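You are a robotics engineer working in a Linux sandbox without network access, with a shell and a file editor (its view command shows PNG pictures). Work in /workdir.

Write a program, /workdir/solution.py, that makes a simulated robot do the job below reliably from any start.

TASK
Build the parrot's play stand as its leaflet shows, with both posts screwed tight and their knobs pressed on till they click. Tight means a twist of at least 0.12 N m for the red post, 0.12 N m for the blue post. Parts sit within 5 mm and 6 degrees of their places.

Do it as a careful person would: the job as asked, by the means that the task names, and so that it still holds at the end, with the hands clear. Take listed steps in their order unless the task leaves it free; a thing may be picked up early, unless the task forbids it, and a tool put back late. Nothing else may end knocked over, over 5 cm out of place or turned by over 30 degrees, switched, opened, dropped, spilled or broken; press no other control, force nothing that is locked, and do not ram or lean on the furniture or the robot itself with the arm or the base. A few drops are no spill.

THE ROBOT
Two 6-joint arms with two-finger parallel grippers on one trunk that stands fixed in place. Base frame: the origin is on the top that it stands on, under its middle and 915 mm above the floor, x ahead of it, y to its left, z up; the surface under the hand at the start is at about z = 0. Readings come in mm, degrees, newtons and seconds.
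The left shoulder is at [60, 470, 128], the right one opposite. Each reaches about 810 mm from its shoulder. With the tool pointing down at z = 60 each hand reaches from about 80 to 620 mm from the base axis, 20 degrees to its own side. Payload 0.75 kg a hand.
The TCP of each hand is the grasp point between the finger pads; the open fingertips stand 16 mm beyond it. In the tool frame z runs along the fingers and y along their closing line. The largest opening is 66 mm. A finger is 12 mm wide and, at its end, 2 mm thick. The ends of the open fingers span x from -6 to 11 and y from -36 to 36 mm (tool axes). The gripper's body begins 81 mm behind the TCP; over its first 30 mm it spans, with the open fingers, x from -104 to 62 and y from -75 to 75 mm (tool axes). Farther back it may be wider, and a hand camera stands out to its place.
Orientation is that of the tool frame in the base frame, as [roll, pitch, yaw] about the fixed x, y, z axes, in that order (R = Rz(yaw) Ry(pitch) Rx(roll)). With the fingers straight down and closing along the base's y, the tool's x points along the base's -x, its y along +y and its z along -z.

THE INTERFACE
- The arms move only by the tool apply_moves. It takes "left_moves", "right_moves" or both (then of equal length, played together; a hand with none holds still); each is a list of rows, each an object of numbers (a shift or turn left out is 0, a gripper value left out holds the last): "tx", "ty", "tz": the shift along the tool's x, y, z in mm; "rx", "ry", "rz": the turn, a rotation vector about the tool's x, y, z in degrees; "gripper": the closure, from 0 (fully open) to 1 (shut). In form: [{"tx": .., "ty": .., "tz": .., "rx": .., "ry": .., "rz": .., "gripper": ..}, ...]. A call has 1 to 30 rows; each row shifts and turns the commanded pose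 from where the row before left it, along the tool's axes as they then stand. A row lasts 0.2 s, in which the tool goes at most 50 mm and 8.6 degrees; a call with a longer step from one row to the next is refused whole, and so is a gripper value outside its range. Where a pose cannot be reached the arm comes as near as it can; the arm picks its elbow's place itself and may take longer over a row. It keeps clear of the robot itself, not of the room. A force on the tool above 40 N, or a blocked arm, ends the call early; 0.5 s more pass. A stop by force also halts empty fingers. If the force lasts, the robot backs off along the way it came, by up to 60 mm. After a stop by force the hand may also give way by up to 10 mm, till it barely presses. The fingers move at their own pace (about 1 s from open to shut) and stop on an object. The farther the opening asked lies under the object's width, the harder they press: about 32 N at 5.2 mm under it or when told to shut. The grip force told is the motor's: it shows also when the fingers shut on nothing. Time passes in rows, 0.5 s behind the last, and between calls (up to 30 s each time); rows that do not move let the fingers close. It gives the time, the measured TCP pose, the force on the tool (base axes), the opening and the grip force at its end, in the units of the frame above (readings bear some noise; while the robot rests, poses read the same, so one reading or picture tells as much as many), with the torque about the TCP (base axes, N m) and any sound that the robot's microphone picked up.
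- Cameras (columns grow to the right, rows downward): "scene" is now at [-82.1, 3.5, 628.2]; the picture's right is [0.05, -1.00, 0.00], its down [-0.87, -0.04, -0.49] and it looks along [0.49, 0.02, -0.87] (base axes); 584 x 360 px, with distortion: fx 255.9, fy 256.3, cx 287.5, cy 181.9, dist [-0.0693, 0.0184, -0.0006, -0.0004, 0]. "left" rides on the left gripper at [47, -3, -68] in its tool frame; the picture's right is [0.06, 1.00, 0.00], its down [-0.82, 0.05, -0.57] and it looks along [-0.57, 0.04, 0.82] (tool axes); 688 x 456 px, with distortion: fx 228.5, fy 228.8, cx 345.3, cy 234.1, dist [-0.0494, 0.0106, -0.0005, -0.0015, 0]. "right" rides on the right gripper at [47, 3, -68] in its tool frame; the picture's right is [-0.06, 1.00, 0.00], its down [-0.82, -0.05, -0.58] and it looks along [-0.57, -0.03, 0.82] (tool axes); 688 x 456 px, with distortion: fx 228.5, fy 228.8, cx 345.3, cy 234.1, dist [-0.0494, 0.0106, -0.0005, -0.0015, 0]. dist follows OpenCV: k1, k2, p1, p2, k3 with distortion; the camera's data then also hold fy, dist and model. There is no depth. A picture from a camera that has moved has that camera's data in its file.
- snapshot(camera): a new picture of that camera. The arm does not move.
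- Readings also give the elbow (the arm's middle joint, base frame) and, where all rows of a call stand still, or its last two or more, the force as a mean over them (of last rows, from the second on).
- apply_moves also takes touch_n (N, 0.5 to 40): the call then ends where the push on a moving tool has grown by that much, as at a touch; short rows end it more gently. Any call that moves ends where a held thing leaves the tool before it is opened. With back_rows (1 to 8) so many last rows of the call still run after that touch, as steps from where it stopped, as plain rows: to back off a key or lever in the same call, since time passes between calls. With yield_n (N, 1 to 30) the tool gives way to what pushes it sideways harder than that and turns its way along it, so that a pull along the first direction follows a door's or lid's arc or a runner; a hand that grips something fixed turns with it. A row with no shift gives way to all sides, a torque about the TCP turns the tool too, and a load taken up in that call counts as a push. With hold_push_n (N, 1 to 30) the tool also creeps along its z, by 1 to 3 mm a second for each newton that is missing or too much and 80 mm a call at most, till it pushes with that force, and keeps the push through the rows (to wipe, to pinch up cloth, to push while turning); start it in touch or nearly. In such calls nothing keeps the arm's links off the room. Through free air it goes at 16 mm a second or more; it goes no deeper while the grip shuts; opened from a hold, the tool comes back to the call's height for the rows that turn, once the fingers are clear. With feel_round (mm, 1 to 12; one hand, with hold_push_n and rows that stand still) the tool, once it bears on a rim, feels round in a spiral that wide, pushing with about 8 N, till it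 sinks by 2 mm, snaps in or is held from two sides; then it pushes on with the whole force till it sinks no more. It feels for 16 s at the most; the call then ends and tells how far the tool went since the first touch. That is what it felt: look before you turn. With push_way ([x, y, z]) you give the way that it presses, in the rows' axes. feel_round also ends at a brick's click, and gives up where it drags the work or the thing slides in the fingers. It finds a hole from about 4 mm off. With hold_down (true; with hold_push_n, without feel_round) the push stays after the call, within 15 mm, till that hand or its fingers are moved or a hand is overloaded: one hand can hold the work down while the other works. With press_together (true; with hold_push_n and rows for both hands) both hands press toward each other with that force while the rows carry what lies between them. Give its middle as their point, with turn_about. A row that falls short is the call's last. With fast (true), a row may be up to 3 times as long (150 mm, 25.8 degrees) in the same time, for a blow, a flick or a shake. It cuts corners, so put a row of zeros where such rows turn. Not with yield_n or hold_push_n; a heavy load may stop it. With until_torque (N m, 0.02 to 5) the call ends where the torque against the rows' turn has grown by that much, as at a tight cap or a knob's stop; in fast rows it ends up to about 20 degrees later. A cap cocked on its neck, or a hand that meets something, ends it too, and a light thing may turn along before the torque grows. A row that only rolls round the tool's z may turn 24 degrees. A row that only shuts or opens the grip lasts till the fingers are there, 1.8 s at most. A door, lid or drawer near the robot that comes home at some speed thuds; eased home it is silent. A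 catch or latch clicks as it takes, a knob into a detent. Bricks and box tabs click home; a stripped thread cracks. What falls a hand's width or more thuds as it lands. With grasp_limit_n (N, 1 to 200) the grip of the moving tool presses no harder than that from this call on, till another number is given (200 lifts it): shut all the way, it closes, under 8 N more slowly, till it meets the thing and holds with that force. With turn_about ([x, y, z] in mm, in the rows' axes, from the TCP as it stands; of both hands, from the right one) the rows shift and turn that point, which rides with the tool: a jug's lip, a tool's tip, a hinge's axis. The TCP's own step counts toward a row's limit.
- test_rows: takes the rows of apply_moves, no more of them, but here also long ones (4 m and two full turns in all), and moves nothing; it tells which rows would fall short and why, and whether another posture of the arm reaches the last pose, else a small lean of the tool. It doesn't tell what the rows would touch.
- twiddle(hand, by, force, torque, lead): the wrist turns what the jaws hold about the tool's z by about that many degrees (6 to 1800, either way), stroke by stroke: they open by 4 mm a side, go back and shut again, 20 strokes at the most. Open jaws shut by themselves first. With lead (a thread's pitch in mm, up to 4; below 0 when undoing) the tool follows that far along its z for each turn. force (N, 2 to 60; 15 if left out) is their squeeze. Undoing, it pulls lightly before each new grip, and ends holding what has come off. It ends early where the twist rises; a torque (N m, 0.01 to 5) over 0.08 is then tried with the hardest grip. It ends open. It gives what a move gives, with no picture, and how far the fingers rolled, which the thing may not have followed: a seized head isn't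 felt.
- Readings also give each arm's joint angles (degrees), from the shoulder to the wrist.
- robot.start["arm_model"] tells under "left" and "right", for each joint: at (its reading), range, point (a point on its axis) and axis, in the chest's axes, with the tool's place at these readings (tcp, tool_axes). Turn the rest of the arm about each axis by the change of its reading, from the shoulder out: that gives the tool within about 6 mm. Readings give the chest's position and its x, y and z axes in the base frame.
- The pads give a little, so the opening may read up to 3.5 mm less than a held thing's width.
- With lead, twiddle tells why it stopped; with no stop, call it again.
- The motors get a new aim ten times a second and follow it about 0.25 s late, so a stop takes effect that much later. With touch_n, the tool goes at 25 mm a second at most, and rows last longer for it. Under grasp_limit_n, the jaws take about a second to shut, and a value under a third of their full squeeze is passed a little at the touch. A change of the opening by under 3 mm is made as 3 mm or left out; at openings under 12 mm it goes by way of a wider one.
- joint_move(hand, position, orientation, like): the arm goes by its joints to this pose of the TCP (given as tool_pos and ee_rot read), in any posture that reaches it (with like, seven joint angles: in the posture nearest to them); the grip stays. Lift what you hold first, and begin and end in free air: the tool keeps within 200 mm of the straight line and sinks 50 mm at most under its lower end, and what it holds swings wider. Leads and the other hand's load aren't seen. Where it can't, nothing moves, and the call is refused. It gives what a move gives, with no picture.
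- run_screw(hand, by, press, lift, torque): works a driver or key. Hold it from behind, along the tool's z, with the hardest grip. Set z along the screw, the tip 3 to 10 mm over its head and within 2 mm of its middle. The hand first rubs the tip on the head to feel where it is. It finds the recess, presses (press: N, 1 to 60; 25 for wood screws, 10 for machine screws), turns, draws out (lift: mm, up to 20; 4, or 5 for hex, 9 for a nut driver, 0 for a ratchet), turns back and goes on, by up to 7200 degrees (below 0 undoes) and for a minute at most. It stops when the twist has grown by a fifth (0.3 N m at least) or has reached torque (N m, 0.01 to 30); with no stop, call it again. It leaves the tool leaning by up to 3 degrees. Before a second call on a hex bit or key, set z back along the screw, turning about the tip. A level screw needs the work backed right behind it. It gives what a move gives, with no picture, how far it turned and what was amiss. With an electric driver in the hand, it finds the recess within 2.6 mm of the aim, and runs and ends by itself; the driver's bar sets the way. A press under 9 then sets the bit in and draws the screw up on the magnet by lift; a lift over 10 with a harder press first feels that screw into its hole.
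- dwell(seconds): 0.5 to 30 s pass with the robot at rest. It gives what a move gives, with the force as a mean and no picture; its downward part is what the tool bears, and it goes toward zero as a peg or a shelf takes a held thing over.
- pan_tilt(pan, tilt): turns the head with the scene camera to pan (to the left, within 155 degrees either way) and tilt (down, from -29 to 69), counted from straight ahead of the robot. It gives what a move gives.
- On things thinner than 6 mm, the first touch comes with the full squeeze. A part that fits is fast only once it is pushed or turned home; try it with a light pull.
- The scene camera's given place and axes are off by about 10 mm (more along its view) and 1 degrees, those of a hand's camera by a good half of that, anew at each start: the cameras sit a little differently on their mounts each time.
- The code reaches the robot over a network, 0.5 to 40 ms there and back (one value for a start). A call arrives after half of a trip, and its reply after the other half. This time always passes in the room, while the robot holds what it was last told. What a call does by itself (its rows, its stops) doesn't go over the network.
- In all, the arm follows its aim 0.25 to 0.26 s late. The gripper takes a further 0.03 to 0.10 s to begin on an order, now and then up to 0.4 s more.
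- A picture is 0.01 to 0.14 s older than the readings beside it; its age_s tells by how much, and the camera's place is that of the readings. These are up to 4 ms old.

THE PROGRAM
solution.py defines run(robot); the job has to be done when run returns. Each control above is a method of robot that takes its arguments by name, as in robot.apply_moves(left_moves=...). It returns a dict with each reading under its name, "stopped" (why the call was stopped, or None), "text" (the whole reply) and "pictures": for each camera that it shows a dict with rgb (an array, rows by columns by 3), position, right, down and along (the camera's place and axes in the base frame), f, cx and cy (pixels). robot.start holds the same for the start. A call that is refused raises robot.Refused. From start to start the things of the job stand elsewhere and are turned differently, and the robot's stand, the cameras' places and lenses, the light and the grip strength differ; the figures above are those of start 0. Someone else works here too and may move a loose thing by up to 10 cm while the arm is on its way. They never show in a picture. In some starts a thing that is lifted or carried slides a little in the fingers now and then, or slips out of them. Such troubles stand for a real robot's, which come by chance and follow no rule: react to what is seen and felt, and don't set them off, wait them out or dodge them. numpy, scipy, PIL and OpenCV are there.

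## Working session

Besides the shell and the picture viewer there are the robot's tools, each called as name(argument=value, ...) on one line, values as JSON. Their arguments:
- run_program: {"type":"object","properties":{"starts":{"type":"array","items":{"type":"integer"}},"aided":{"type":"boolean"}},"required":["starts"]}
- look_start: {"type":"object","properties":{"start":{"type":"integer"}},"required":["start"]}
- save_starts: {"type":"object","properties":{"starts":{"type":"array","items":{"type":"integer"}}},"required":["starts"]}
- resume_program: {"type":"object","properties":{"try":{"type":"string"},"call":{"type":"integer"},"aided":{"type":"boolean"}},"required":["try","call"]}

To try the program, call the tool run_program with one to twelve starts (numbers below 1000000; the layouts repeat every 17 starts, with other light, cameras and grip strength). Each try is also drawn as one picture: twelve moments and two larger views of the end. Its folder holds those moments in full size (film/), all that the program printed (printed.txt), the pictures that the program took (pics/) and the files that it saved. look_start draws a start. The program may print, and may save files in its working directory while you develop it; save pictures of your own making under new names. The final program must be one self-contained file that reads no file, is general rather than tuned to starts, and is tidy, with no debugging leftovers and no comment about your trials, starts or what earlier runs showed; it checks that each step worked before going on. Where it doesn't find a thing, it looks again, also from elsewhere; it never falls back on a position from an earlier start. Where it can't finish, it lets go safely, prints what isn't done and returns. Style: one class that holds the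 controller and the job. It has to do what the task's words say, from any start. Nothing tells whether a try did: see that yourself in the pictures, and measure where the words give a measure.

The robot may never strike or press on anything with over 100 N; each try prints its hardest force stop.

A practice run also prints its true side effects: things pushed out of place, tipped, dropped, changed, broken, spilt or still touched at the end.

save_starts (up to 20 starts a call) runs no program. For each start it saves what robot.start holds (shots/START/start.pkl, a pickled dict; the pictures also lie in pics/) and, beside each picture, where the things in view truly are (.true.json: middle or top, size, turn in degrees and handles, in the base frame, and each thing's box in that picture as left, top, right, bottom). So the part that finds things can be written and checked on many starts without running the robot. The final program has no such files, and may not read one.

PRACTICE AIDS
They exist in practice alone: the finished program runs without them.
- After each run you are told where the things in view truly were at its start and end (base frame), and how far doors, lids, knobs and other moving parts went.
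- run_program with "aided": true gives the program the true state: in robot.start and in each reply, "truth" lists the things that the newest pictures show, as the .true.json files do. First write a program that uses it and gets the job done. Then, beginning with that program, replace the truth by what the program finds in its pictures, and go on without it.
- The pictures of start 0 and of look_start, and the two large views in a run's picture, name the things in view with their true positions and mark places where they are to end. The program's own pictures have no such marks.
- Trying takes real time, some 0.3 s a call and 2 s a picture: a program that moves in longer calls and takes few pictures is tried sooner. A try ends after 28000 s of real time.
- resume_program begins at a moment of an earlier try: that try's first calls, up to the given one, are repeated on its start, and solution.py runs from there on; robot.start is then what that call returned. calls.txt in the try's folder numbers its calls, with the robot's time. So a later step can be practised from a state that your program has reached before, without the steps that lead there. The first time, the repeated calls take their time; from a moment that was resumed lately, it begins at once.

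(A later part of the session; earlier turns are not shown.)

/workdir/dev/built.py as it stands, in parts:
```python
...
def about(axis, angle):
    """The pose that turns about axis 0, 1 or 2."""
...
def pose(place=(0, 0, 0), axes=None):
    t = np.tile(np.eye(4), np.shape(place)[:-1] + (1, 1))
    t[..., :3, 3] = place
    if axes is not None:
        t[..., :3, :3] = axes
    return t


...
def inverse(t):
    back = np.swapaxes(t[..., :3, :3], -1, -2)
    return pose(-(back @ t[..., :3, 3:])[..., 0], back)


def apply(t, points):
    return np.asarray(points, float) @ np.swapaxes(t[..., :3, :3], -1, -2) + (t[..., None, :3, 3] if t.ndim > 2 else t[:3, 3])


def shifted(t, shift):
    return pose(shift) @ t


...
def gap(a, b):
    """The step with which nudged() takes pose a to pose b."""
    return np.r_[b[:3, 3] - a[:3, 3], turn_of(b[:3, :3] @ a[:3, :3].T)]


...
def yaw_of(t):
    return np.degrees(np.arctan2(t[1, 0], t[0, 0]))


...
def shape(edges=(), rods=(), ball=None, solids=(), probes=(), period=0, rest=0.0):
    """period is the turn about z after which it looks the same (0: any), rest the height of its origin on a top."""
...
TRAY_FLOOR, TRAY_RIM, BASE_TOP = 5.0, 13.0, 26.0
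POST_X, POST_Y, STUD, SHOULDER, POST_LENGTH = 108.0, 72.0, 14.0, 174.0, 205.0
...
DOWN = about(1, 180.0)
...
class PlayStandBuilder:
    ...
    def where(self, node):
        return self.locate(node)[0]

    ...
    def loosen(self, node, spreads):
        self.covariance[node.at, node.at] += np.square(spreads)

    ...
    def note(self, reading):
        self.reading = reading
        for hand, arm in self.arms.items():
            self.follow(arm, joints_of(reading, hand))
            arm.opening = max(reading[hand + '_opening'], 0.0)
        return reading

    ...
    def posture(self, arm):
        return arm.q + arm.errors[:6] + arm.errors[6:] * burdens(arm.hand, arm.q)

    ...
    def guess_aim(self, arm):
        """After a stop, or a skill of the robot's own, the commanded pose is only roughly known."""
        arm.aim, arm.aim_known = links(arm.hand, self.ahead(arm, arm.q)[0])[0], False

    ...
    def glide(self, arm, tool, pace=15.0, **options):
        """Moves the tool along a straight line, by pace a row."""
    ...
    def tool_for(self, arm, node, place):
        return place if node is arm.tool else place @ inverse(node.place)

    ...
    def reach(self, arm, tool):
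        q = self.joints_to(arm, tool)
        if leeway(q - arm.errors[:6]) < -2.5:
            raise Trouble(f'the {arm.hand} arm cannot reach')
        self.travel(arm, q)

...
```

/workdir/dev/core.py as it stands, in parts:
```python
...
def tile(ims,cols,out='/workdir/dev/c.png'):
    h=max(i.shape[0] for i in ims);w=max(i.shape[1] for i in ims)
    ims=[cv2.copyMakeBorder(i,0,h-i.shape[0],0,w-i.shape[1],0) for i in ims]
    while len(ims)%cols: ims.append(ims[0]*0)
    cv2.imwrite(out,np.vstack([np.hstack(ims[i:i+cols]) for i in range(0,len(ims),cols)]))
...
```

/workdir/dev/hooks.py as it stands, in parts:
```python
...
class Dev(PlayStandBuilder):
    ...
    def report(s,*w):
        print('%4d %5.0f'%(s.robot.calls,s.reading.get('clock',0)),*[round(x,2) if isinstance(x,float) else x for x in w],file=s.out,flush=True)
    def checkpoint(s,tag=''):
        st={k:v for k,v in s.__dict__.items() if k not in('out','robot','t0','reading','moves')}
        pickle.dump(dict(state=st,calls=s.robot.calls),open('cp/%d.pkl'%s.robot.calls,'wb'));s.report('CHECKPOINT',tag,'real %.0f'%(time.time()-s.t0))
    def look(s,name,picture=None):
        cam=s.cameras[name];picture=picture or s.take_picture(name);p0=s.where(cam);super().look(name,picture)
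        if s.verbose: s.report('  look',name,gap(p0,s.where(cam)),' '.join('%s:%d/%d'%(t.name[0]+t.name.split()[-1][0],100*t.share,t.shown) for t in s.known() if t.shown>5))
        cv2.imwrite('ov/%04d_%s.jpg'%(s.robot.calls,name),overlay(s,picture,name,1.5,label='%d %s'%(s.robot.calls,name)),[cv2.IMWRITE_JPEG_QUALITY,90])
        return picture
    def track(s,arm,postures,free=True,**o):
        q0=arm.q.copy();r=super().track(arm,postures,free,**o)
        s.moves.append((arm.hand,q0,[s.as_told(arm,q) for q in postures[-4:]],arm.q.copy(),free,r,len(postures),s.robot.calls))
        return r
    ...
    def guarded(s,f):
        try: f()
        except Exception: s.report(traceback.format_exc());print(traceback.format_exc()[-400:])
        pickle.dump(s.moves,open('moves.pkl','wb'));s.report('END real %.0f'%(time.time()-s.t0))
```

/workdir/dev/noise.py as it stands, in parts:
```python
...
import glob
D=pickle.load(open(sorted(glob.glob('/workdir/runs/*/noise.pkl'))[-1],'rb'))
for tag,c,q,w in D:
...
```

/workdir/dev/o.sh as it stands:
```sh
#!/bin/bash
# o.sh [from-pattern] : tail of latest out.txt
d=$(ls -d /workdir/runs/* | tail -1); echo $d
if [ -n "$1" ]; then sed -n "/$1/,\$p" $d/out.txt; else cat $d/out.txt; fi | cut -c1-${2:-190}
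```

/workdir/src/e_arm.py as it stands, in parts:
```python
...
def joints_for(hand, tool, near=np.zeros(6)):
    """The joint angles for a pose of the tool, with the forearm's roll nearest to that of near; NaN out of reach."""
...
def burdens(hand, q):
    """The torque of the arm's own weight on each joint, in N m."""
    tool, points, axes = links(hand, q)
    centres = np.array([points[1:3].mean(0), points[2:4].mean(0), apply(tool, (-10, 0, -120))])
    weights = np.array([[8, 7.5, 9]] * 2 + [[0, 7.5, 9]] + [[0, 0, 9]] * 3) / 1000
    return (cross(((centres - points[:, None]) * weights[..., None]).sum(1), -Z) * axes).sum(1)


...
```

run_program(starts=[1], aided=true)

```text
start 1: the program ran to its end; ended at 86 s after 76 calls; force stops 0; side effects: gym red post is still touched; picture: runs/024_start1/film.png
truly, at the start (base frame, mm): play stand base middle [267.0, -90.0, 18.0], turned -90.0 degrees; ladder side middle [362.0, -366.0, 72.0], turned 8.0 degrees; ladder side middle [421.0, -357.0, 72.0], turned 8.0 degrees; ladder rung middle [255.0, -327.0, 12.0], turned -82.0 degrees; ladder rung middle [264.0, -387.0, 12.0], turned -82.0 degrees; ladder rung middle [273.0, -446.0, 12.0], turned -82.0 degrees; ladder rung middle [281.0, -505.0, 12.0], turned -82.0 degrees; treat cup middle [181.0, 324.0, 22.0], turned -91.0 degrees; treat cup middle [179.0, 234.0, 22.0], turned -91.0 degrees; yellow chew ring middle [419.0, -479.0, 13.0], turned -82.0 degrees; green chew ring middle [262.0, 197.0, 13.0], turned -91.0 degrees; perch middle [265.0, 135.0, 14.0], turned -1.0 degrees; red post middle [354.0, 320.0, 111.0], turned -91.0 degrees; red knob middle [267.0, 332.0, 18.0], turned -91.0 degrees; blue post middle [353.0, 245.0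, 111.0], turned -91.0 degrees; blue knob middle [265.0, 270.0, 18.0], turned -91.0 degrees
truly, at the end (base frame, mm): play stand base middle [267.0, -90.0, 18.0], turned -90.0 degrees; ladder side middle [362.0, -366.0, 72.0], turned 8.0 degrees; ladder side middle [421.0, -357.0, 72.0], turned 8.0 degrees; ladder rung middle [255.0, -327.0, 12.0], turned -82.0 degrees; ladder rung middle [264.0, -387.0, 12.0], turned -82.0 degrees; ladder rung middle [273.0, -446.0, 12.0], turned -82.0 degrees; ladder rung middle [281.0, -505.0, 12.0], turned -82.0 degrees; treat cup middle [181.0, 324.0, 22.0], turned -91.0 degrees; treat cup middle [179.0, 234.0, 22.0], turned -91.0 degrees; yellow chew ring middle [419.0, -479.0, 13.0], turned -82.0 degrees; green chew ring middle [262.0, 197.0, 13.0], turned -91.0 degrees; perch middle [265.0, 135.0, 14.0], turned -1.0 degrees; red post middle [337.0, 21.0, 133.0], turned -32.0 degrees; red knob middle [267.0, 332.0, 18.0], turned -91.0 degrees; blue post middle [353.0, 245.0, 111.0], turned -91.0 degrees; blue knob middle [265.0, 270.0, 18.0], turned -91.0 degrees
"/workdir/dev/built.py", line 1283, in fit
    self.bring(thing, goal, way)
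    ~~~~~~~~~~^^^^^^^^^^^^^^^^^^
  File "/workdir/dev/built.py", line 1295, in bring
    self.pass_rim(arm, seat, rim, within)
    ~~~~~~~~~~~~~^^^^^^^^^^^^^^^^^^^^^^^^
  File "/workdir/dev/built.py", line 1275, in pass_rim
    raise Trouble(f'the {arm.held.name} does not go in')
built.Trouble: the red post does not go in
```

```bash
cd /workdir; dev/o.sh "ERR" 200
```

```text
/workdir/runs/024_start1
  15    28 ERR base [-4  4  0] red post [-9  5  0] blue post [-9  5  0] red knob [-10   3   0] blue knob [-9  3  0] yellow ring [3 6 0] green ring [-8  3  0] perch [-7  3  0] side 1 [1 6 0] side 2 [1 
  15    28 CHECKPOINT survey real 23
  15    28 way red post 1.27 left [-1.02  0.   88.03]
  17    34   look left [ 1.02  0.78 -1.67 -0.36  0.38 -0.65] bb:50/71 rp:81/137 bp:89/139 rk:96/29 bk:89/38 yr:0/6 gr:94/19 pp:71/110 s1:67/51 s2:84/41 r1:0/10 r2:61/17 r3:92/13 r4:21/16 c1:89/44 c2:7
  17    34   miss [ 2.03 -2.19  0.3   0.32 -0.26  0.75] 3.08
  19    37   look left [ 0.32  0.09 -0.44 -0.06 -0.02  0.05] bb:33/47 rp:77/121 bp:87/134 rk:85/21 bk:97/38 yr:29/7 gr:100/12 pp:73/101 s1:71/48 s2:80/37 r1:0/5 r2:70/13 r3:83/15 r4:11/11 c1:88/36 c2:
  19    37   miss [ 1.02  0.41  0.08 -0.   -0.06  0.51] 1.18
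  20    38 gripped red post 19.6 28.8
  22    40   look left [-0.39 -0.14 -0.7  -0.02  0.08 -0.04] bb:51/103 rp:77/101 bp:98/60 bk:100/27 yr:23/7 gr:100/10 pp:63/106 s1:64/61 s2:71/55 r1:0/8 r2:18/15 r3:93/16 r4:29/13 c1:78/53 c2:80/64
  22    40 in hand [-0.48 -0.25 -0.25 -0.28 -0.34 -0.17]
  24    51 CHECKPOINT hover real 48
  25    51   look left [ 3.11  2.53 -2.65  0.47 -0.46  0.42] bb:45/164 rp:87/103 yr:17/18 s1:14/74 s2:0/83 r1:61/87 r2:48/40 r3:47/34 r4:54/54
  25    51   miss [-1.33 -1.67 -5.96 -1.06  0.35 -0.18] 2.18
  27    52   look left [-2.39 -2.9  -0.47 -0.22 -0.06 -0.23] bb:76/169 rp:88/103 yr:59/18 s1:72/69 s2:86/77 r1:81/87 r2:83/39 r3:66/30 r4:83/47
  27    52   miss [ 4.91  2.58  3.08 -0.23 -0.06  0.36] 5.62
  29    53   look left [-0.48  0.24  0.51 -0.05  0.05 -0.09] bb:70/168 rp:90/103 yr:61/18 s1:71/68 s2:78/80 r1:87/87 r2:86/39 r3:62/30 r4:84/47
  29    53   miss [ 1.25 -1.2   1.5  -0.45 -0.06  0.2 ] 1.78
  31    54   look left [-0.03  0.27  0.68 -0.06  0.    0.05] bb:74/162 rp:87/103 yr:45/18 s1:75/73 s2:71/83 r1:86/88 r2:88/39 r3:44/31 r4:84/49
  31    54   miss [ 0.38  0.13 -1.28  0.12  0.04  0.07] 0.41
  33    56   look left [-0.18  0.15 -0.59  0.19 -0.02 -0.08] bb:75/165 rp:90/106 yr:45/18 s1:74/71 s2:74/79 r1:85/79 r2:89/39 r3:70/30 r4:90/46
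  33    56 rim 14.0 [ 0.46 -1.55 -0.59  0.34  0.01 -0.16]
  35    58   look left [-0.02 -0.01  0.47 -0.09  0.03  0.  ] bb:72/164 rp:86/107 yr:58/18 s1:69/74 s2:70/83 r1:85/88 r2:82/40 r3:62/30 r4:86/48
  35    58   miss [-0.04 -0.84 -0.7  -0.76 -0.18 -0.03] 0.84
  37    59   look left [ 0.01  0.26  0.13  0.03  0.02 -0.01] bb:72/165 rp:85/107 yr:45/18 s1:64/74 s2:71/88 r1:87/85 r2:90/39 r3:65/30 r4:89/47
  37    59   miss [ 1.07 -1.63  1.48 -0.29 -0.09  0.05] 1.96
  39    60   look left [0.03 0.33 0.05 0.03 0.03 0.01] bb:76/160 rp:85/107 yr:84/19 s1:70/76 s2:67/86 r1:84/88 r2:87/40 r3:62/31 r4:84/48
  39    60   miss [ 0.37 -0.17 -0.69 -0.11 -0.22  0.01] 0.41
  41    62   look left [-0.21  0.05 -0.17  0.06  0.03 -0.11] bb:69/161 rp:69/112 yr:50/19 s1:67/79 s2:60/88 r1:85/73 r2:90/40 r3:66/31 r4:91/48
  41    62 rim 14.0 [ 2.4  -2.38 -0.17  0.31  0.44  0.18]
  43    63   look left [ 0.02 -0.02  0.39 -0.11  0.03  0.03] bb:66/153 rp:68/112 yr:55/19 s1:57/83 s2:63/88 r1:88/89 r2:90/41 r3:60/31 r4:89/49
  43    63   miss [-1.85  2.86 -1.19 -0.21 -0.59 -0.1 ] 3.43
  45    64   look left [ 0.3   0.3   0.18  0.01 -0.04  0.08] bb:75/158 rp:69/112 yr:57/19 s1:64/81 s2:72/93 r1:92/84 r2:94/40 r3:63/31 r4:93/47
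  45    64   miss [ 0.57 -0.7   0.13 -0.27 -0.21  0.1 ] 0.93
  47    65   look left [ 0.02  0.22 -0.2   0.05 -0.03 -0.04] bb:75/159 rp:68/112 yr:69/19 s1:64/81 s2:69/93 r1:89/83 r2:93/40 r3:64/31 r4:88/47
  47    65   miss [-0.05 -0.79  0.27 -0.19 -0.13 -0.03] 0.8
  49    66   look left [-0.04  0.17  0.06 -0.01  0.01 -0.04] bb:72/155 rp:69/112 yr:63/19 s1:61/85 s2:70/94 r1:92/85 r2:91/40 r3:59/31 r4:90/47
  49    66   miss [-0.03  0.06 -1.11  0.07  0.11  0.22] 0.12
  51    68   look left [-0.03  0.17  0.18  0.03 -0.02 -0.07] bb:73/159 rp:53/111 yr:60/19 s1:59/86 s2:65/89 r1:92/65 r2:91/40 r3:71/31 r4:94/48
  51    68 rim 14.0 [ 2.46 -1.48 -0.1   0.28  0.13  0.26]
  53    70   look left [-0.2  -0.01  0.4  -0.05  0.02 -0.04] bb:74/150 rp:59/110 yr:60/19 s1:61/91 s2:68/89 r1:90/85 r2:94/41 r3:63/32 r4:94/49
  53    70   miss [-3.01  0.82 -1.35 -0.37 -0.2  -0.33] 3.21
  55    71   look left [ 0.2   0.23  0.04 -0.02  0.    0.07] bb:75/156 rp:60/110 yr:64/19 s1:62/88 s2:76/94 r1:92/71 r2:94/40 r3:66/31 r4:95/47
  55    71   miss [ 1.43 -0.86  1.5  -0.24 -0.12  0.05] 1.68
  57    72   look left [-0.27  0.16 -0.35  0.09  0.01 -0.11] bb:75/154 rp:63/110 yr:52/19 s1:60/88 s2:73/94 r1:92/74 r2:93/40 r3:64/31 r4:93/47
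  57    72   miss [ 1.57 -0.49  0.44 -0.15 -0.16  0.25] 1.71
  59    73   look left [ 0.06 -0.1   0.39 -0.1   0.01  0.02] bb:71/151 rp:60/110 yr:58/19 s1:58/93 s2:69/95 r1:94/78 r2:89/41 r3:67/32 r4:88/48
  59    73   miss [-0.74 -0.56 -0.46  0.04  0.01 -0.32] 0.99
  61    74   look left [-0.09  0.33 -0.38  0.14 -0.   -0.03] bb:72/153 rp:65/110 yr:48/19 s1:63/89 s2:71/94 r1:94/76 r2:94/40 r3:64/31 r4:89/48
  61    74   miss [ 1.12 -0.03  0.17 -0.14 -0.22  0.15] 1.16
  63    76   look left [ 0.08 -0.18  0.69 -0.15 -0.03 -0.03] bb:72/157 rp:55/110 yr:68/19 s1:64/91 s2:74/94 r1:92/59 r2:87/40 r3:72/31 r4:93/48
  63    76 rim 14.0 [ 0.88 -2.15 -0.53 -0.05 -0.23 -0.24]
  65    77   look left [ 0.08  0.13 -0.04  0.03 -0.01  0.02] bb:73/146 rp:58/110 yr:51/19 s1:67/94 s2:75/96 r1:94/79 r2:93/41 r3:66/31 r4:94/48
  65    77   miss [-0.69  1.24 -1.24 -0.16  0.19  0.15] 1.45
  67    78   look left [ 0.02  0.09  0.13 -0.02 -0.   -0.  ] bb:66/144 rp:61/110 yr:39/19 s1:54/94 s2:67/96 r1:94/76 r2:92/41 r3:66/32 r4:89/49
  67    78   miss [ 0.18  0.35 -0.75  0.17 -0.29 -0.17] 0.44
  69    80   look left [ 0.14  0.27 -0.38  0.14  0.01  0.09] bb:66/151 rp:47/110 yr:58/19 s1:55/95 s2:64/95 r1:89/53 r2:76/40 r3:69/31 r4:91/48
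  69    80 rim 14.0 [ 0.21 -3.45 -0.27 -0.05 -0.17 -0.44]
  71    82   look left [-0.25 -0.29  0.34 -0.14  0.02 -0.07] bb:71/140 rp:48/110 yr:56/19 s1:59/96 s2:72/91 r1:89/74 r2:91/41 r3:63/32 r4:92/49
  71    82   miss [-0.64  3.92 -0.95  0.12  0.04  0.41] 4.07
  73    83   look left [ 0.16  0.27 -0.35  0.12 -0.02  0.03] bb:70/148 rp:50/110 yr:60/19 s1:56/95 s2:72/96 r1:88/67 r2:93/40 r3:63/31 r4:91/48
  73    83   miss [ 0.43  0.06  0.44 -0.07  0.12  0.06] 0.45
  75    84   look left [ 0.02 -0.06  0.26 -0.05  0.   -0.03] bb:65/150 rp:50/109 yr:55/19 s1:55/95 s2:67/94 r1:88/51 r2:85/37 r3:72/31 r4:93/48
  75    84 rim 14.0 [ 0.12 -1.96 -0.43 -0.29 -0.11 -0.18]
  76    86 Traceback (most recent call last):
  File "/workdir/dev/hooks.py", line 45, in guarded
    try: f()
         ~^^
  File "solution.py", line 8, in job
    B.fit(B.things[n],seats()[n]);B.checkpoint(n)
    ~~~~~^^^^^^^^^^^^^^^^^^^^^^^^
  File "/workdir/dev/built.py", line 1283, in fit
    self.bring(thing, goal, way)
    ~~~~~~~~~~^^^^^^^^^^^^^^^^^^
  File "/workdir/dev/built.py", line 1295, in bring
    self.pass_rim(arm, seat, rim, within)
    ~~~~~~~~~~~~~^^^^^^^^^^^^^^^^^^^^^^^^
  File "/workdir/dev/built.py", line 1275, in pass_rim
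    raise Trouble(f'the {arm.held.name} does not go in')
built.Trouble: the red post does not go in

  76    86 END real 103
```

```bash
cd /workdir; cat > dev/ov.py <<'EOF'
import sys,glob,cv2,numpy as np,os
os.environ['NOBUILD']='1'
sys.path.insert(0,'/workdir/dev')
from core import tile
d=sys.argv[1] if not sys.argv[1].isdigit() or len(sys.argv[1])==3 and sys.argv[1][0]=='0' and False else None
a=sys.argv[1:]
run=sorted(glob.glob('/workdir/runs/*'))[-1]
if '_' in a[0]: run='/workdir/runs/'+a.pop(0)
crop=None;sc=0.7
ims=[]
for x in a:
    if x.startswith('c='): crop=[int(v) for v in x[2:].split(',')];continue
    if x.startswith('s='): sc=float(x[2:]);continue
    for f in sorted(glob.glob(run+'/ov/%04d_*.jpg'%int(x))):
        im=cv2.imread(f)
        if crop: im=im[crop[1]:crop[3],crop[0]:crop[2]].copy();cv2.putText(im,x,(5,20),0,0.6,(0,255,255),2)
        ims.append(cv2.resize(im,None,fx=sc,fy=sc,interpolation=cv2.INTER_AREA if sc<1 else cv2.INTER_CUBIC))
tile(ims,max(1,min(len(ims),int(1500/ims[0].shape[1]))))
EOF
python3 dev/ov.py 31 33 67 69
```

```text
(no output)
```

View /workdir/dev/c.png

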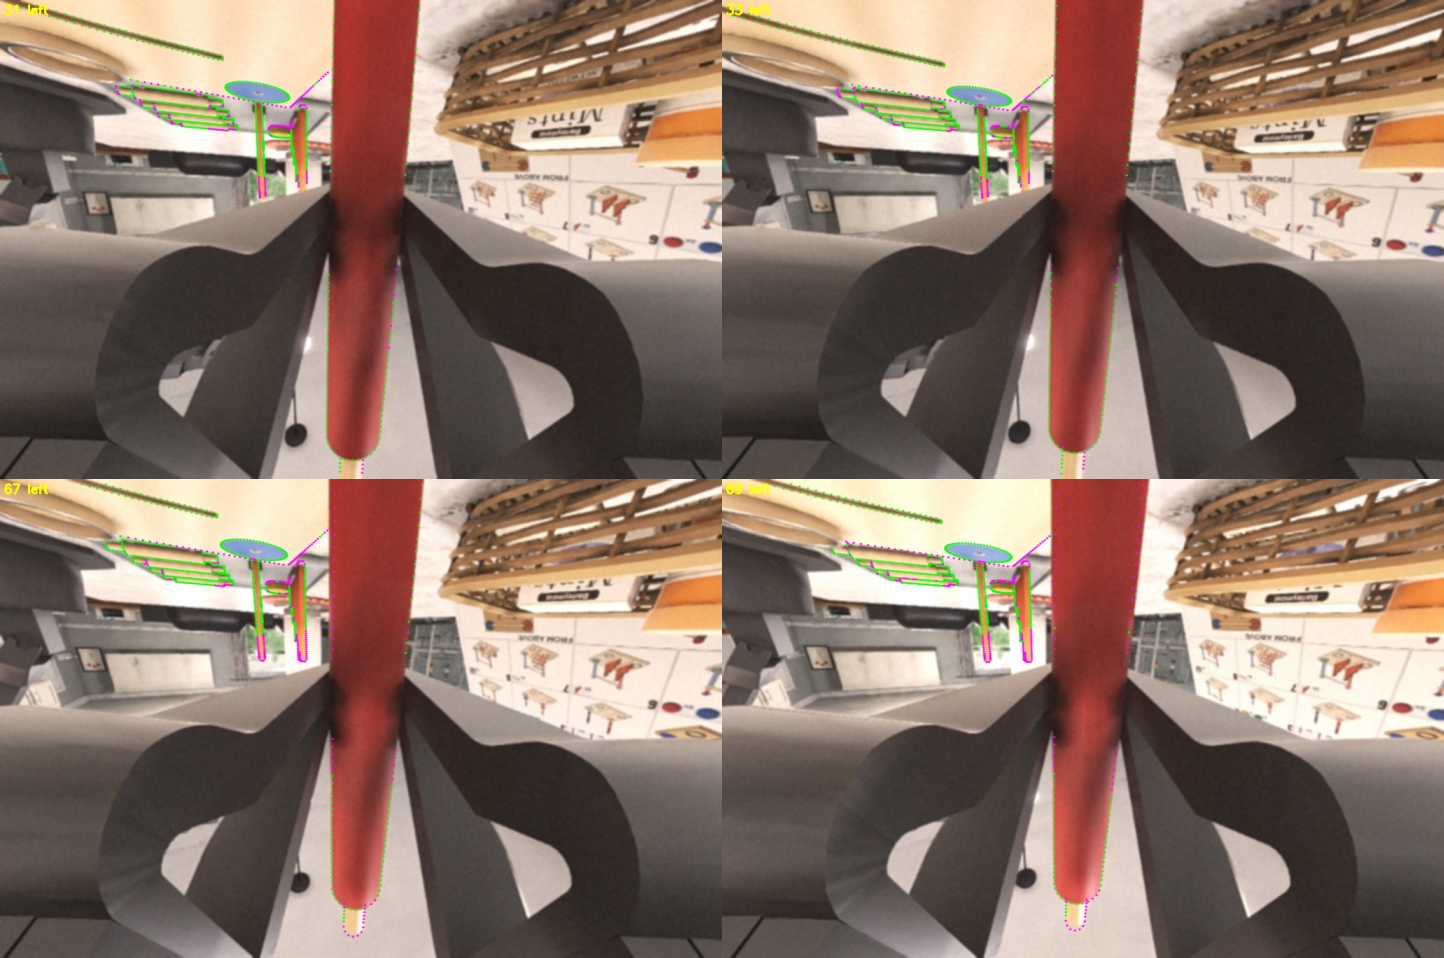

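```bash
cd /workdir; ls runs/016_start1/pics | tail -12; ls runs/016_start1/ov; ls runs/024_start1/pics | head -20; sed -n 1,60p runs/016_start1/solution.py
```

```text
041_left.json
041_left.png
044_left.json
044_left.png
046_left.json
046_left.png
048_left.json
048_left.png
050_left.json
050_left.png
053_right.json
053_right.png
0007_left.jpg
0009_left.jpg
0012_right.jpg
0014_right.jpg
0016_scene.jpg
0018_left.jpg
0020_left.jpg
0022_left.jpg
0025_left.jpg
0027_left.jpg
0029_left.jpg
0031_left.jpg
0033_left.jpg
0035_left.jpg
0037_left.jpg
0039_left.jpg
0041_left.jpg
0043_left.jpg
0045_right.jpg
000_left.json
000_left.png
000_right.json
000_right.png
000_scene.json
000_scene.png
006_scene.json
006_scene.png
008_left.json
008_left.png
011_left.json
011_left.png
015_right.json
015_right.png
017_right.json
017_right.png
022_left.json
022_left.png
024_left.json
024_left.png
import sys; sys.path.insert(0,'/workdir/dev')
from hooks import *
def run(robot):
    B=Dev(robot)
    def job():
        B.survey();B.look('scene');B.errors();B.checkpoint('survey');B.verbose=False
        post=B.things['red post'];hole=lambda h: B.where(B.base)@pose((-POST_X,POST_Y,BASE_TOP+h))
        w=B.choose(post,POST_BY_TOP,[hole(10),hole(-STUD)])
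        a=w.arm;B.take(a,post,POST_BY_TOP,w.first@w.hold);post.place=post.place@w.first
        B.expect_free(B.glide(a,shifted(B.where(a.tool),35*Z),8));B.look(a.hand);B.report(gap(inverse(w.hold),post.place))
        B.reach(a,B.tool_for(a,post,hole(15)@w.last))
        B.steer(a,post,lambda:hole(10)@w.last,.3,8);B.report(gap(inverse(w.hold),post.place))
        B.report(a.trail.T)
        B.w=w;B.checkpoint('over hole');B.verbose=True
        R=B.arms['right'];T=pose(hole(10)[:3,3]+[0,-150,40])@about(2,90)@about(1,-50)@DOWN
        B.reach(R,T);B.look('right')
        B.report(gap(B.where(post),hole(10)@w.last));B.checkpoint('watched')
    B.guarded(job)
```

```bash
cd /workdir; python3 -c "
import cv2,numpy as np
a=cv2.imread('runs/016_start1/pics/053_right.png')[::-1,::-1]
b=cv2.imread('runs/024_start1/pics/011_left.png')
c=cv2.imread('runs/024_start1/pics/008_left.png')
o=np.hstack([a,c])
z=cv2.resize(a[150:310,260:420],None,fx=4.3,fy=4.3,interpolation=cv2.INTER_CUBIC)
cv2.imwrite('dev/c.png',np.vstack([o,np.hstack([z,np.zeros_like(z)])[:,:o.shape[1]]]))"
```

```text
(no output)
```

View /workdir/dev/c.png

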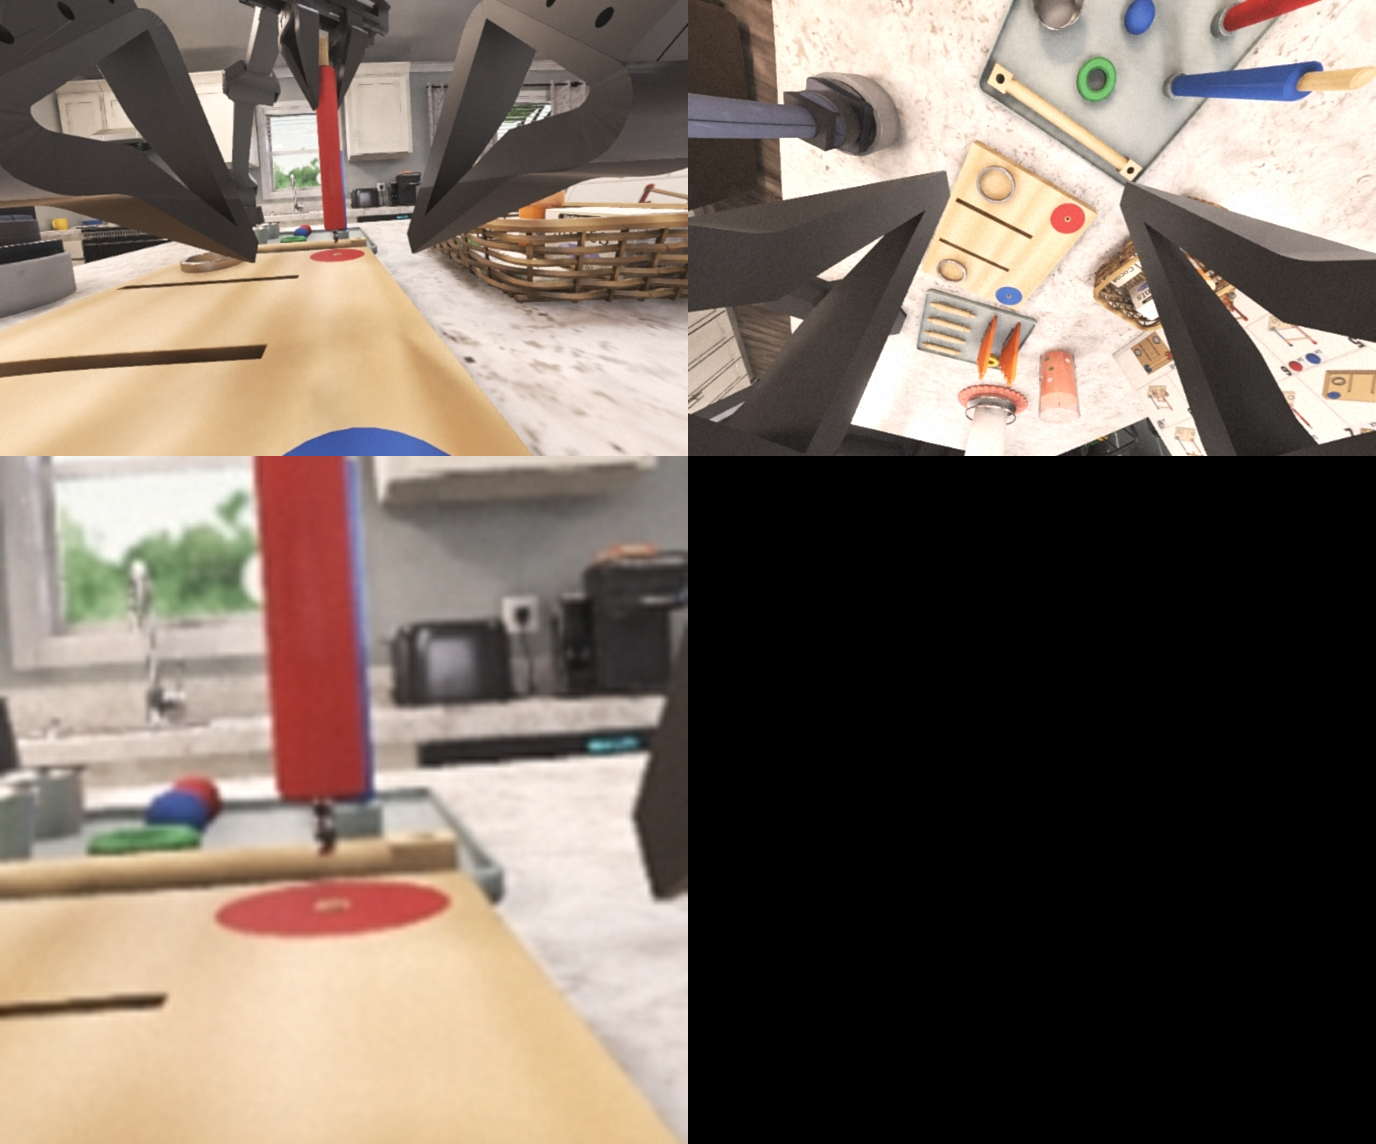

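```bash
cd /workdir; cat > solution.py <<'EOF'
import sys; sys.path.insert(0,'/workdir/dev')
from hooks import *
def run(robot):
    B=Dev(robot,'/workdir/runs/024_start1/cp/24.pkl')
    def job():
        post=B.things['red post'];a=B.arms['left'];R=B.arms['right'];B.verbose=False
        B.look('left')
        H=lambda: B.where(B.base)@pose((-POST_X,POST_Y,BASE_TOP))
        last=about(2,yaw_of(inverse(H())@B.where(post)));hole=lambda h,x=0,y=0: shifted(H()@last,(x,y,h))
        def st(tag):
            B.loosen(post,(.3,.3,.3,2,2,2));B.loosen(B.base,(.5,.5,0,0,0,.2));B.look('left');B.look('right')
            B.report(tag,gap(hole(0),B.where(post)),B.reading['left_contact_force'],[(t['centre'],t['tilt']) for t in B.robot.truth if 'red post' in t['name']])
        for lean,off in ((0,(0,40,45)),(40,(0,75,45))):
            B.reach(R,pose(apply(B.where(B.base),(POST_X,POST_Y,BASE_TOP))+off)@about(2,90)@about(1,-lean)@DOWN);B.look('right')
        T=pose(H()[:3,3]+[-62,-45,25])@about(2,40)@about(1,-35)@DOWN
        B.reach(R,T);st('hover')
        B.checkpoint('watch')
        for k in range(3):
            B.glide(a,B.tool_for(a,post,hole(3,1.5,1.5)),4);st('3 over')
        down=(B.where(a.tool)[:3,:3].T@-Z).tolist()
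        r=B.note(B.robot.apply_moves(left_moves=[dict(tx=0)]*3,hold_push_n=6,feel_round=4,push_way=down));B.guess_aim(a);st('felt')
    B.guarded(job)
EOF
```

```text
(no output)
```

resume_program(try="024_start1", call=24, aided=true)

```text
start 1: the program ran to its end; ended at 88 s after 20 calls; force stops 0; side effects: gym red post is still touched; picture: runs/025_start1/film.png
truly, at the start (base frame, mm): play stand base middle [267.0, -90.0, 18.0], turned -90.0 degrees; ladder side middle [362.0, -366.0, 72.0], turned 8.0 degrees; ladder side middle [421.0, -357.0, 72.0], turned 8.0 degrees; ladder rung middle [255.0, -327.0, 12.0], turned -82.0 degrees; ladder rung middle [264.0, -387.0, 12.0], turned -82.0 degrees; ladder rung middle [273.0, -446.0, 12.0], turned -82.0 degrees; ladder rung middle [281.0, -505.0, 12.0], turned -82.0 degrees; treat cup middle [181.0, 324.0, 22.0], turned -91.0 degrees; treat cup middle [179.0, 234.0, 22.0], turned -91.0 degrees; yellow chew ring middle [419.0, -479.0, 13.0], turned -82.0 degrees; green chew ring middle [262.0, 197.0, 13.0], turned -91.0 degrees; perch middle [265.0, 135.0, 14.0], turned -1.0 degrees; red post middle [354.0, 320.0, 111.0], turned -91.0 degrees; red knob middle [267.0, 332.0, 18.0], turned -91.0 degrees; blue post middle [353.0, 245.0, 111.0], turned -91.0 degrees; blue knob middle [265.0, 270.0, 18.0], turned -91.0 degrees
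truly, at the end (base frame, mm): play stand base middle [267.0, -90.0, 18.0], turned -90.0 degrees; ladder side middle [362.0, -366.0, 72.0], turned 8.0 degrees; ladder side middle [421.0, -357.0, 72.0], turned 8.0 degrees; ladder rung middle [255.0, -327.0, 12.0], turned -82.0 degrees; ladder rung middle [264.0, -387.0, 12.0], turned -82.0 degrees; ladder rung middle [273.0, -446.0, 12.0], turned -82.0 degrees; ladder rung middle [281.0, -505.0, 12.0], turned -82.0 degrees; treat cup middle [181.0, 324.0, 22.0], turned -91.0 degrees; treat cup middle [179.0, 234.0, 22.0], turned -91.0 degrees; yellow chew ring middle [419.0, -479.0, 13.0], turned -82.0 degrees; green chew ring middle [262.0, 197.0, 13.0], turned -91.0 degrees; perch middle [265.0, 135.0, 14.0], turned -1.0 degrees; red post middle [337.0, 20.0, 128.0], turned -33.0 degrees; red knob middle [267.0, 332.0, 18.0], turned -91.0 degrees; blue post middle [353.0, 245.0, 111.0], turned -91.0 degrees; blue knob middle [265.0, 270.0, 18.0], turned -91.0 degrees
```

```bash
cd /workdir; dev/o.sh "" 300; ls runs/025*/ov runs/025*/pics
```

```text
/workdir/runs/025_start1
  32    64 hover [-3.79  2.79  8.56  1.28 -0.32 -0.42] [-0.2, 0.5, 1.6] [([335.0, 19.0, 137.0], 1)]
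  32    64 CHECKPOINT watch real 20
  35    66 3 over [-0.07  1.88  1.68  0.33  0.14 -0.11] [-0.8, -0.7, 3.0] [([339.0, 19.0, 130.0], 0)]
  38    67 3 over [ 1.87  2.15  2.64 -0.01  0.11  0.3 ] [2.2, -2.4, -2.3] [([342.0, 20.0, 131.0], 0)]
  41    69 3 over [ 0.29  2.05  1.72  0.13  0.37 -0.11] [-1.4, 0.9, -2.4] [([340.0, 20.0, 130.0], 0)]
  42    69    TEXT apply_moves the left tool went since the first touch: [-2.9, 0.6, -2.4]
  44    87 felt [ 3.81 -4.94 -1.88 -3.3  -2.87 -0.24] [-2.8, 4.4, 10.0] [([337.0, 20.0, 128.0], 2)]
  44    87 END real 57
runs/025_start1/ov:
0025_left.jpg
0027_right.jpg
0029_right.jpg
0031_left.jpg
0032_right.jpg
0034_left.jpg
0035_right.jpg
0037_left.jpg
0038_right.jpg
0040_left.jpg
0041_right.jpg
0043_left.jpg
0044_right.jpg

runs/025_start1/pics:
033_left.json
033_left.png
036_right.json
036_right.png
038_right.json
038_right.png
041_left.json
041_left.png
042_right.json
042_right.png
044_left.json
044_left.png
045_right.json
045_right.png
047_left.json
047_left.png
048_right.json
048_right.png
050_left.json
050_left.png
051_right.json
051_right.png
055_left.json
055_left.png
056_right.json
056_right.png
```

```bash
cd /workdir; python3 -c "
import cv2,numpy as np
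p='runs/025_start1/pics/%03d_right.png'
I=[cv2.imread(p%k)[::-1,::-1] for k in (36,38,51,56)]
cv2.imwrite('dev/c.png',np.vstack([np.hstack(I[:2]),np.hstack(I[2:])]))"
```

```text
(no output)
```

View /workdir/dev/c.png

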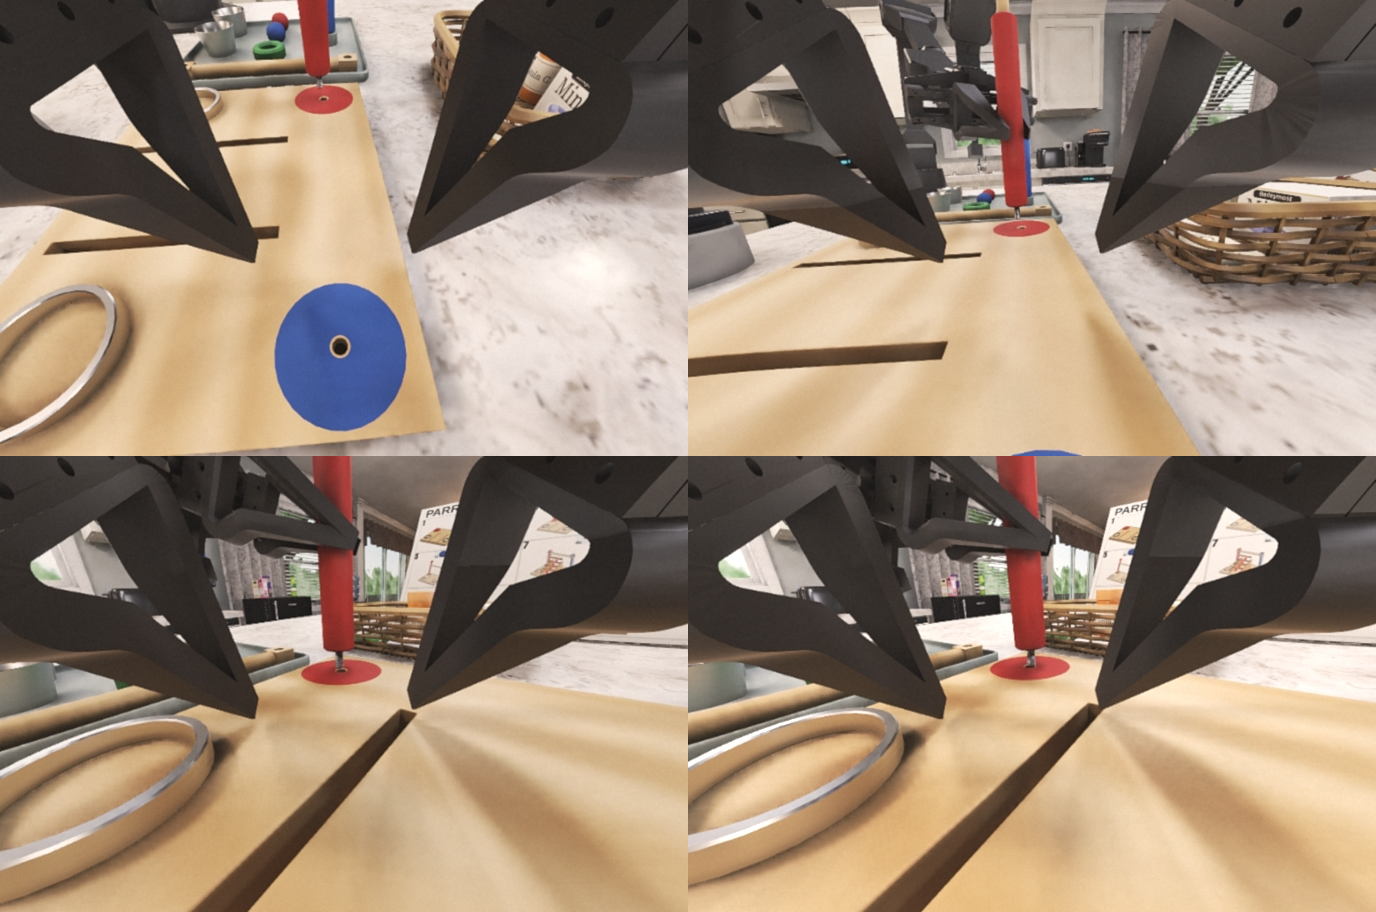

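```bash
cd /workdir
cat > solution.py <<'EOF'
import sys; sys.path.insert(0,'/workdir/dev')
from hooks import *
def run(robot):
    B=Dev(robot,'/workdir/runs/025_start1/cp/32.pkl')
    def job():
        a=B.arms['left'];B.verbose=False
        B.glide(a,shifted(B.where(a.tool),25*Z),4)
        rng=np.random.default_rng(1);log=[];q0=a.q.copy()
        for k in range(150):
            j=k%6;d=np.zeros(6);d[j]=rng.uniform(.13,.6)*(-np.sign(a.q[j]-q0[j]) if abs(a.q[j]-q0[j])>.4 else rng.choice([-1,1]))
            before=a.q.copy();r0=B.reading
            B.track(a,[B.posture(a)+d]*2,free=False)
            r=B.reading
            log.append((d,before,a.q.copy(),joints_for('left',a.aim,a.q),r['left_tool_pos'],r['left_ee_rot']))
        pickle.dump((log,a.trail),open('steps.pkl','wb'))
    B.guarded(job)
EOF
```

```text
(no output)
```

resume_program(try="025_start1", call=32)

```text
start 1: the program ran to its end; ended at 206 s after 151 calls; force stops 0; side effects: gym base is still touched; gym red post is still touched; picture: runs/026_start1/film.png
truly, at the start (base frame, mm): play stand base middle [267.0, -90.0, 18.0], turned -90.0 degrees; ladder side middle [362.0, -366.0, 72.0], turned 8.0 degrees; ladder side middle [421.0, -357.0, 72.0], turned 8.0 degrees; ladder rung middle [255.0, -327.0, 12.0], turned -82.0 degrees; ladder rung middle [264.0, -387.0, 12.0], turned -82.0 degrees; ladder rung middle [273.0, -446.0, 12.0], turned -82.0 degrees; ladder rung middle [281.0, -505.0, 12.0], turned -82.0 degrees; treat cup middle [181.0, 324.0, 22.0], turned -91.0 degrees; treat cup middle [179.0, 234.0, 22.0], turned -91.0 degrees; yellow chew ring middle [419.0, -479.0, 13.0], turned -82.0 degrees; green chew ring middle [262.0, 197.0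, 13.0], turned -91.0 degrees; perch middle [265.0, 135.0, 14.0], turned -1.0 degrees; red post middle [354.0, 320.0, 111.0], turned -91.0 degrees; red knob middle [267.0, 332.0, 18.0], turned -91.0 degrees; blue post middle [353.0, 245.0, 111.0], turned -91.0 degrees; blue knob middle [265.0, 270.0, 18.0], turned -91.0 degrees
truly, at the end (base frame, mm): play stand base middle [267.0, -90.0, 18.0], turned -90.0 degrees; ladder side middle [362.0, -366.0, 72.0], turned 8.0 degrees; ladder side middle [421.0, -357.0, 72.0], turned 8.0 degrees; ladder rung middle [255.0, -327.0, 12.0], turned -82.0 degrees; ladder rung middle [264.0, -387.0, 12.0], turned -82.0 degrees; ladder rung middle [273.0, -446.0, 12.0], turned -82.0 degrees; ladder rung middle [281.0, -505.0, 12.0], turned -82.0 degrees; treat cup middle [181.0, 324.0, 22.0], turned -91.0 degrees; treat cup middle [179.0, 234.0, 22.0], turned -91.0 degrees; yellow chew ring middle [419.0, -479.0, 13.0], turned -82.0 degrees; green chew ring middle [262.0, 197.0, 13.0], turned -91.0 degrees; perch middle [265.0, 135.0, 14.0], turned -1.0 degrees; red post middle [323.0, 15.0, 152.0], turned -39.0 degrees; red knob middle [267.0, 332.0, 18.0], turned -91.0 degrees; blue post middle [353.0, 245.0, 111.0], turned -91.0 degrees; blue knob middle [265.0, 270.0, 18.0], turned -91.0 degrees
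```

```bash
cd /workdir/dev; cat > st4.py <<'EOF'
from core import *
import glob
log,trail=pickle.load(open(sorted(glob.glob('/workdir/runs/*/steps.pkl'))[-1],'rb'))
D,Q0,Q1,A,P,R=map(np.array,zip(*log))
print(trail.T,Q0[0],burdens('left',Q0[0]))
for j in range(6):
    m=D[:,j]!=0;e=(Q1-Q0-D)[:,j]
    print('J',j+1,'others moved:',np.unique((Q1-Q0)[~m,j].round(1),return_counts=True))
    for s in (1,-1):
        k=m&(D[:,j]*s>0);o=np.argsort(np.abs(D[k,j]))
        print('   want',D[k,j][o].round(2));print('   got ',(Q1-Q0)[k,j][o].round(2),'trail',(A-Q1)[k,j].mean().round(2),(A-Q1)[k,j].std().round(2))
EOF
python3 st4.py
```

```text
[[ 0.   -0.17 -0.1  -0.46 -0.53  0.  ]
 [ 0.26  0.27  0.39  0.16  0.14  0.25]
 [ 0.    0.07  0.04  0.    0.    0.  ]] [-59.9   9.3 120.5   4.4 -20.7  -4.3] [ 0.    5.86  3.65  0.01  0.71 -0.  ]
J 1 others moved: (array([-0.1,  0. ]), array([  2, 123]))
   want [0.15 0.2  0.21 0.25 0.31 0.34 0.37 0.39 0.46 0.47 0.53 0.56 0.56]
   got  [0.2 0.1 0.1 0.5 0.3 0.3 0.3 0.3 0.7 0.5 0.6 0.8 0.7] trail 0.22 0.13
   want [-0.28 -0.28 -0.32 -0.36 -0.37 -0.37 -0.39 -0.43 -0.47 -0.47 -0.52 -0.52]
   got  [-0.2 -0.5 -0.4 -0.4 -0.5 -0.4 -0.5 -0.5 -0.3 -0.4 -0.8 -0.4] trail -0.22 0.13
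J 2 others moved: (array([-0.1,  0. ,  0.1]), array([  2, 121,   2]))
   want [0.14 0.2  0.22 0.28 0.32 0.45 0.5  0.52 0.59]
   got  [0.3 0.2 0.5 0.3 0.5 0.7 0.7 0.7 0.9] trail -0.52 0.1
   want [-0.13 -0.18 -0.19 -0.24 -0.26 -0.27 -0.3  -0.31 -0.32 -0.36 -0.38 -0.44 -0.45 -0.52 -0.52 -0.54]
   got  [ 0.  -0.1  0.  -0.2 -0.3 -0.1 -0.4 -0.3 -0.4 -0.3 -0.3 -0.4 -0.3 -0.4 -0.4 -0.5] trail -1.78 0.08
J 3 others moved: (array([-0.1,  0. ,  0.1]), array([  6, 116,   3]))
   want [0.22 0.23 0.23 0.24 0.25 0.27 0.3  0.31 0.33 0.37 0.38 0.44 0.47 0.57 0.59]
   got  [0.3 0.3 0.2 0.3 0.2 0.5 0.3 0.1 0.1 0.3 0.3 0.2 0.6 0.5 0.7] trail 0.18 0.13
   want [-0.17 -0.21 -0.31 -0.33 -0.35 -0.35 -0.42 -0.53 -0.54 -0.58]
   got  [ 0.  -0.1 -0.5 -0.4 -0.4 -0.6 -0.6 -0.7 -0.4 -0.9] trail -0.78 0.16
J 4 others moved: (array([-1.2, -0.9, -0.8, -0.7, -0.6, -0.5, -0.4, -0.3, -0.2, -0.1,  0. ,  0.1,  0.2,  0.3,  0.4,  0.5,  0.6,  0.7,  0.8,  0.9,  1. ,  1.1,  1.2,  1.3,  1.4]), array([ 1,  1,  2,  2,  5,  6, 11,  8,  5, 10, 13, 10,  7,  9, 10,  2,  2,  4,  4,  2,  3,  3,  1,  3,  1]))
   want []
   got  [] trail nan nan
   want [-0.18 -0.18 -0.19 -0.25 -0.25 -0.25 -0.26 -0.28 -0.31 -0.33 -0.36 -0.37 -0.37 -0.38 -0.38 -0.41 -0.43 -0.43 -0.43 -0.44 -0.49 -0.5  -0.51 -0.59 -0.59]
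   got  [ 0.3 -0.1 -0.4 -0.2 -0.1  0.8  0.2  0.3 -0.5  0.  -0.1  0.4  0.6  0.  -0.5 -1.  -0.5  0.2  0.1  0.6 -0.3  0.6 -0.7 -1.  -0.4] trail -0.47 0.46
J 5 others moved: (array([-0.4, -0.3, -0.2, -0.1,  0. ,  0.1,  0.2,  0.3,  0.4,  0.6]), array([ 1,  2,  5, 24, 44, 19, 16,  7,  6,  1]))
   want [0.13 0.14 0.16 0.23 0.26 0.5  0.5  0.51]
   got  [0.  0.4 0.2 0.1 0.2 0.7 0.5 0.3] trail -0.22 0.15
   want [-0.14 -0.2  -0.22 -0.23 -0.28 -0.34 -0.42 -0.42 -0.43 -0.47 -0.48 -0.48 -0.49 -0.49 -0.51 -0.52 -0.53]
   got  [ 0.   0.1 -0.2  0.1 -0.1 -0.4 -0.5 -0.6  0.  -0.8 -0.7 -0.7 -0.5 -0.6 -0.8 -0.4 -0.6] trail -0.51 0.22
J 6 others moved: (array([-1.2, -0.9, -0.7, -0.5, -0.4, -0.3, -0.2, -0.1,  0. ,  0.1,  0.2,  0.3,  0.4,  0.5,  0.6,  0.7,  0.9]), array([ 1,  5,  3,  6,  7,  6,  5, 15, 19, 23,  7,  9,  7,  5,  3,  2,  2]))
   want [0.19 0.2  0.22 0.23 0.25 0.26 0.27 0.29 0.3  0.31 0.32 0.36 0.41 0.41 0.43 0.46 0.52 0.53 0.56 0.58 0.58 0.59]
   got  [-0.2  0.5  0.2  1.2  0.  -0.3  0.   1.   0.1  0.  -0.1  0.9 -0.1 -0.3  0.   0.   0.1  0.   0.4  0.6 -0.1  0. ] trail 0.45 0.44
   want [-0.26 -0.45 -0.45]
   got  [-0.8 -0.6 -1.5] trail 0.32 0.37/workdir/dev/st4.py:11: RuntimeWarning: Mean of empty slice.
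  print('   want',D[k,j][o].round(2));print('   got ',(Q1-Q0)[k,j][o].round(2),'trail',(A-Q1)[k,j].mean().round(2),(A-Q1)[k,j].std().round(2))
numpy/_core/_methods.py:144: RuntimeWarning: invalid value encountered in scalar divide
  ret = ret.dtype.type(ret / rcount)
numpy/_core/_methods.py:222: RuntimeWarning: Degrees of freedom <= 0 for slice
  ret = _var(a, axis=axis, dtype=dtype, out=out, ddof=ddof,
numpy/_core/_methods.py:180: RuntimeWarning: invalid value encountered in divide
  arrmean = um.true_divide(arrmean, div, out=arrmean,
numpy/_core/_methods.py:214: RuntimeWarning: invalid value encountered in scalar divide
  ret = ret.dtype.type(ret / rcount)
```

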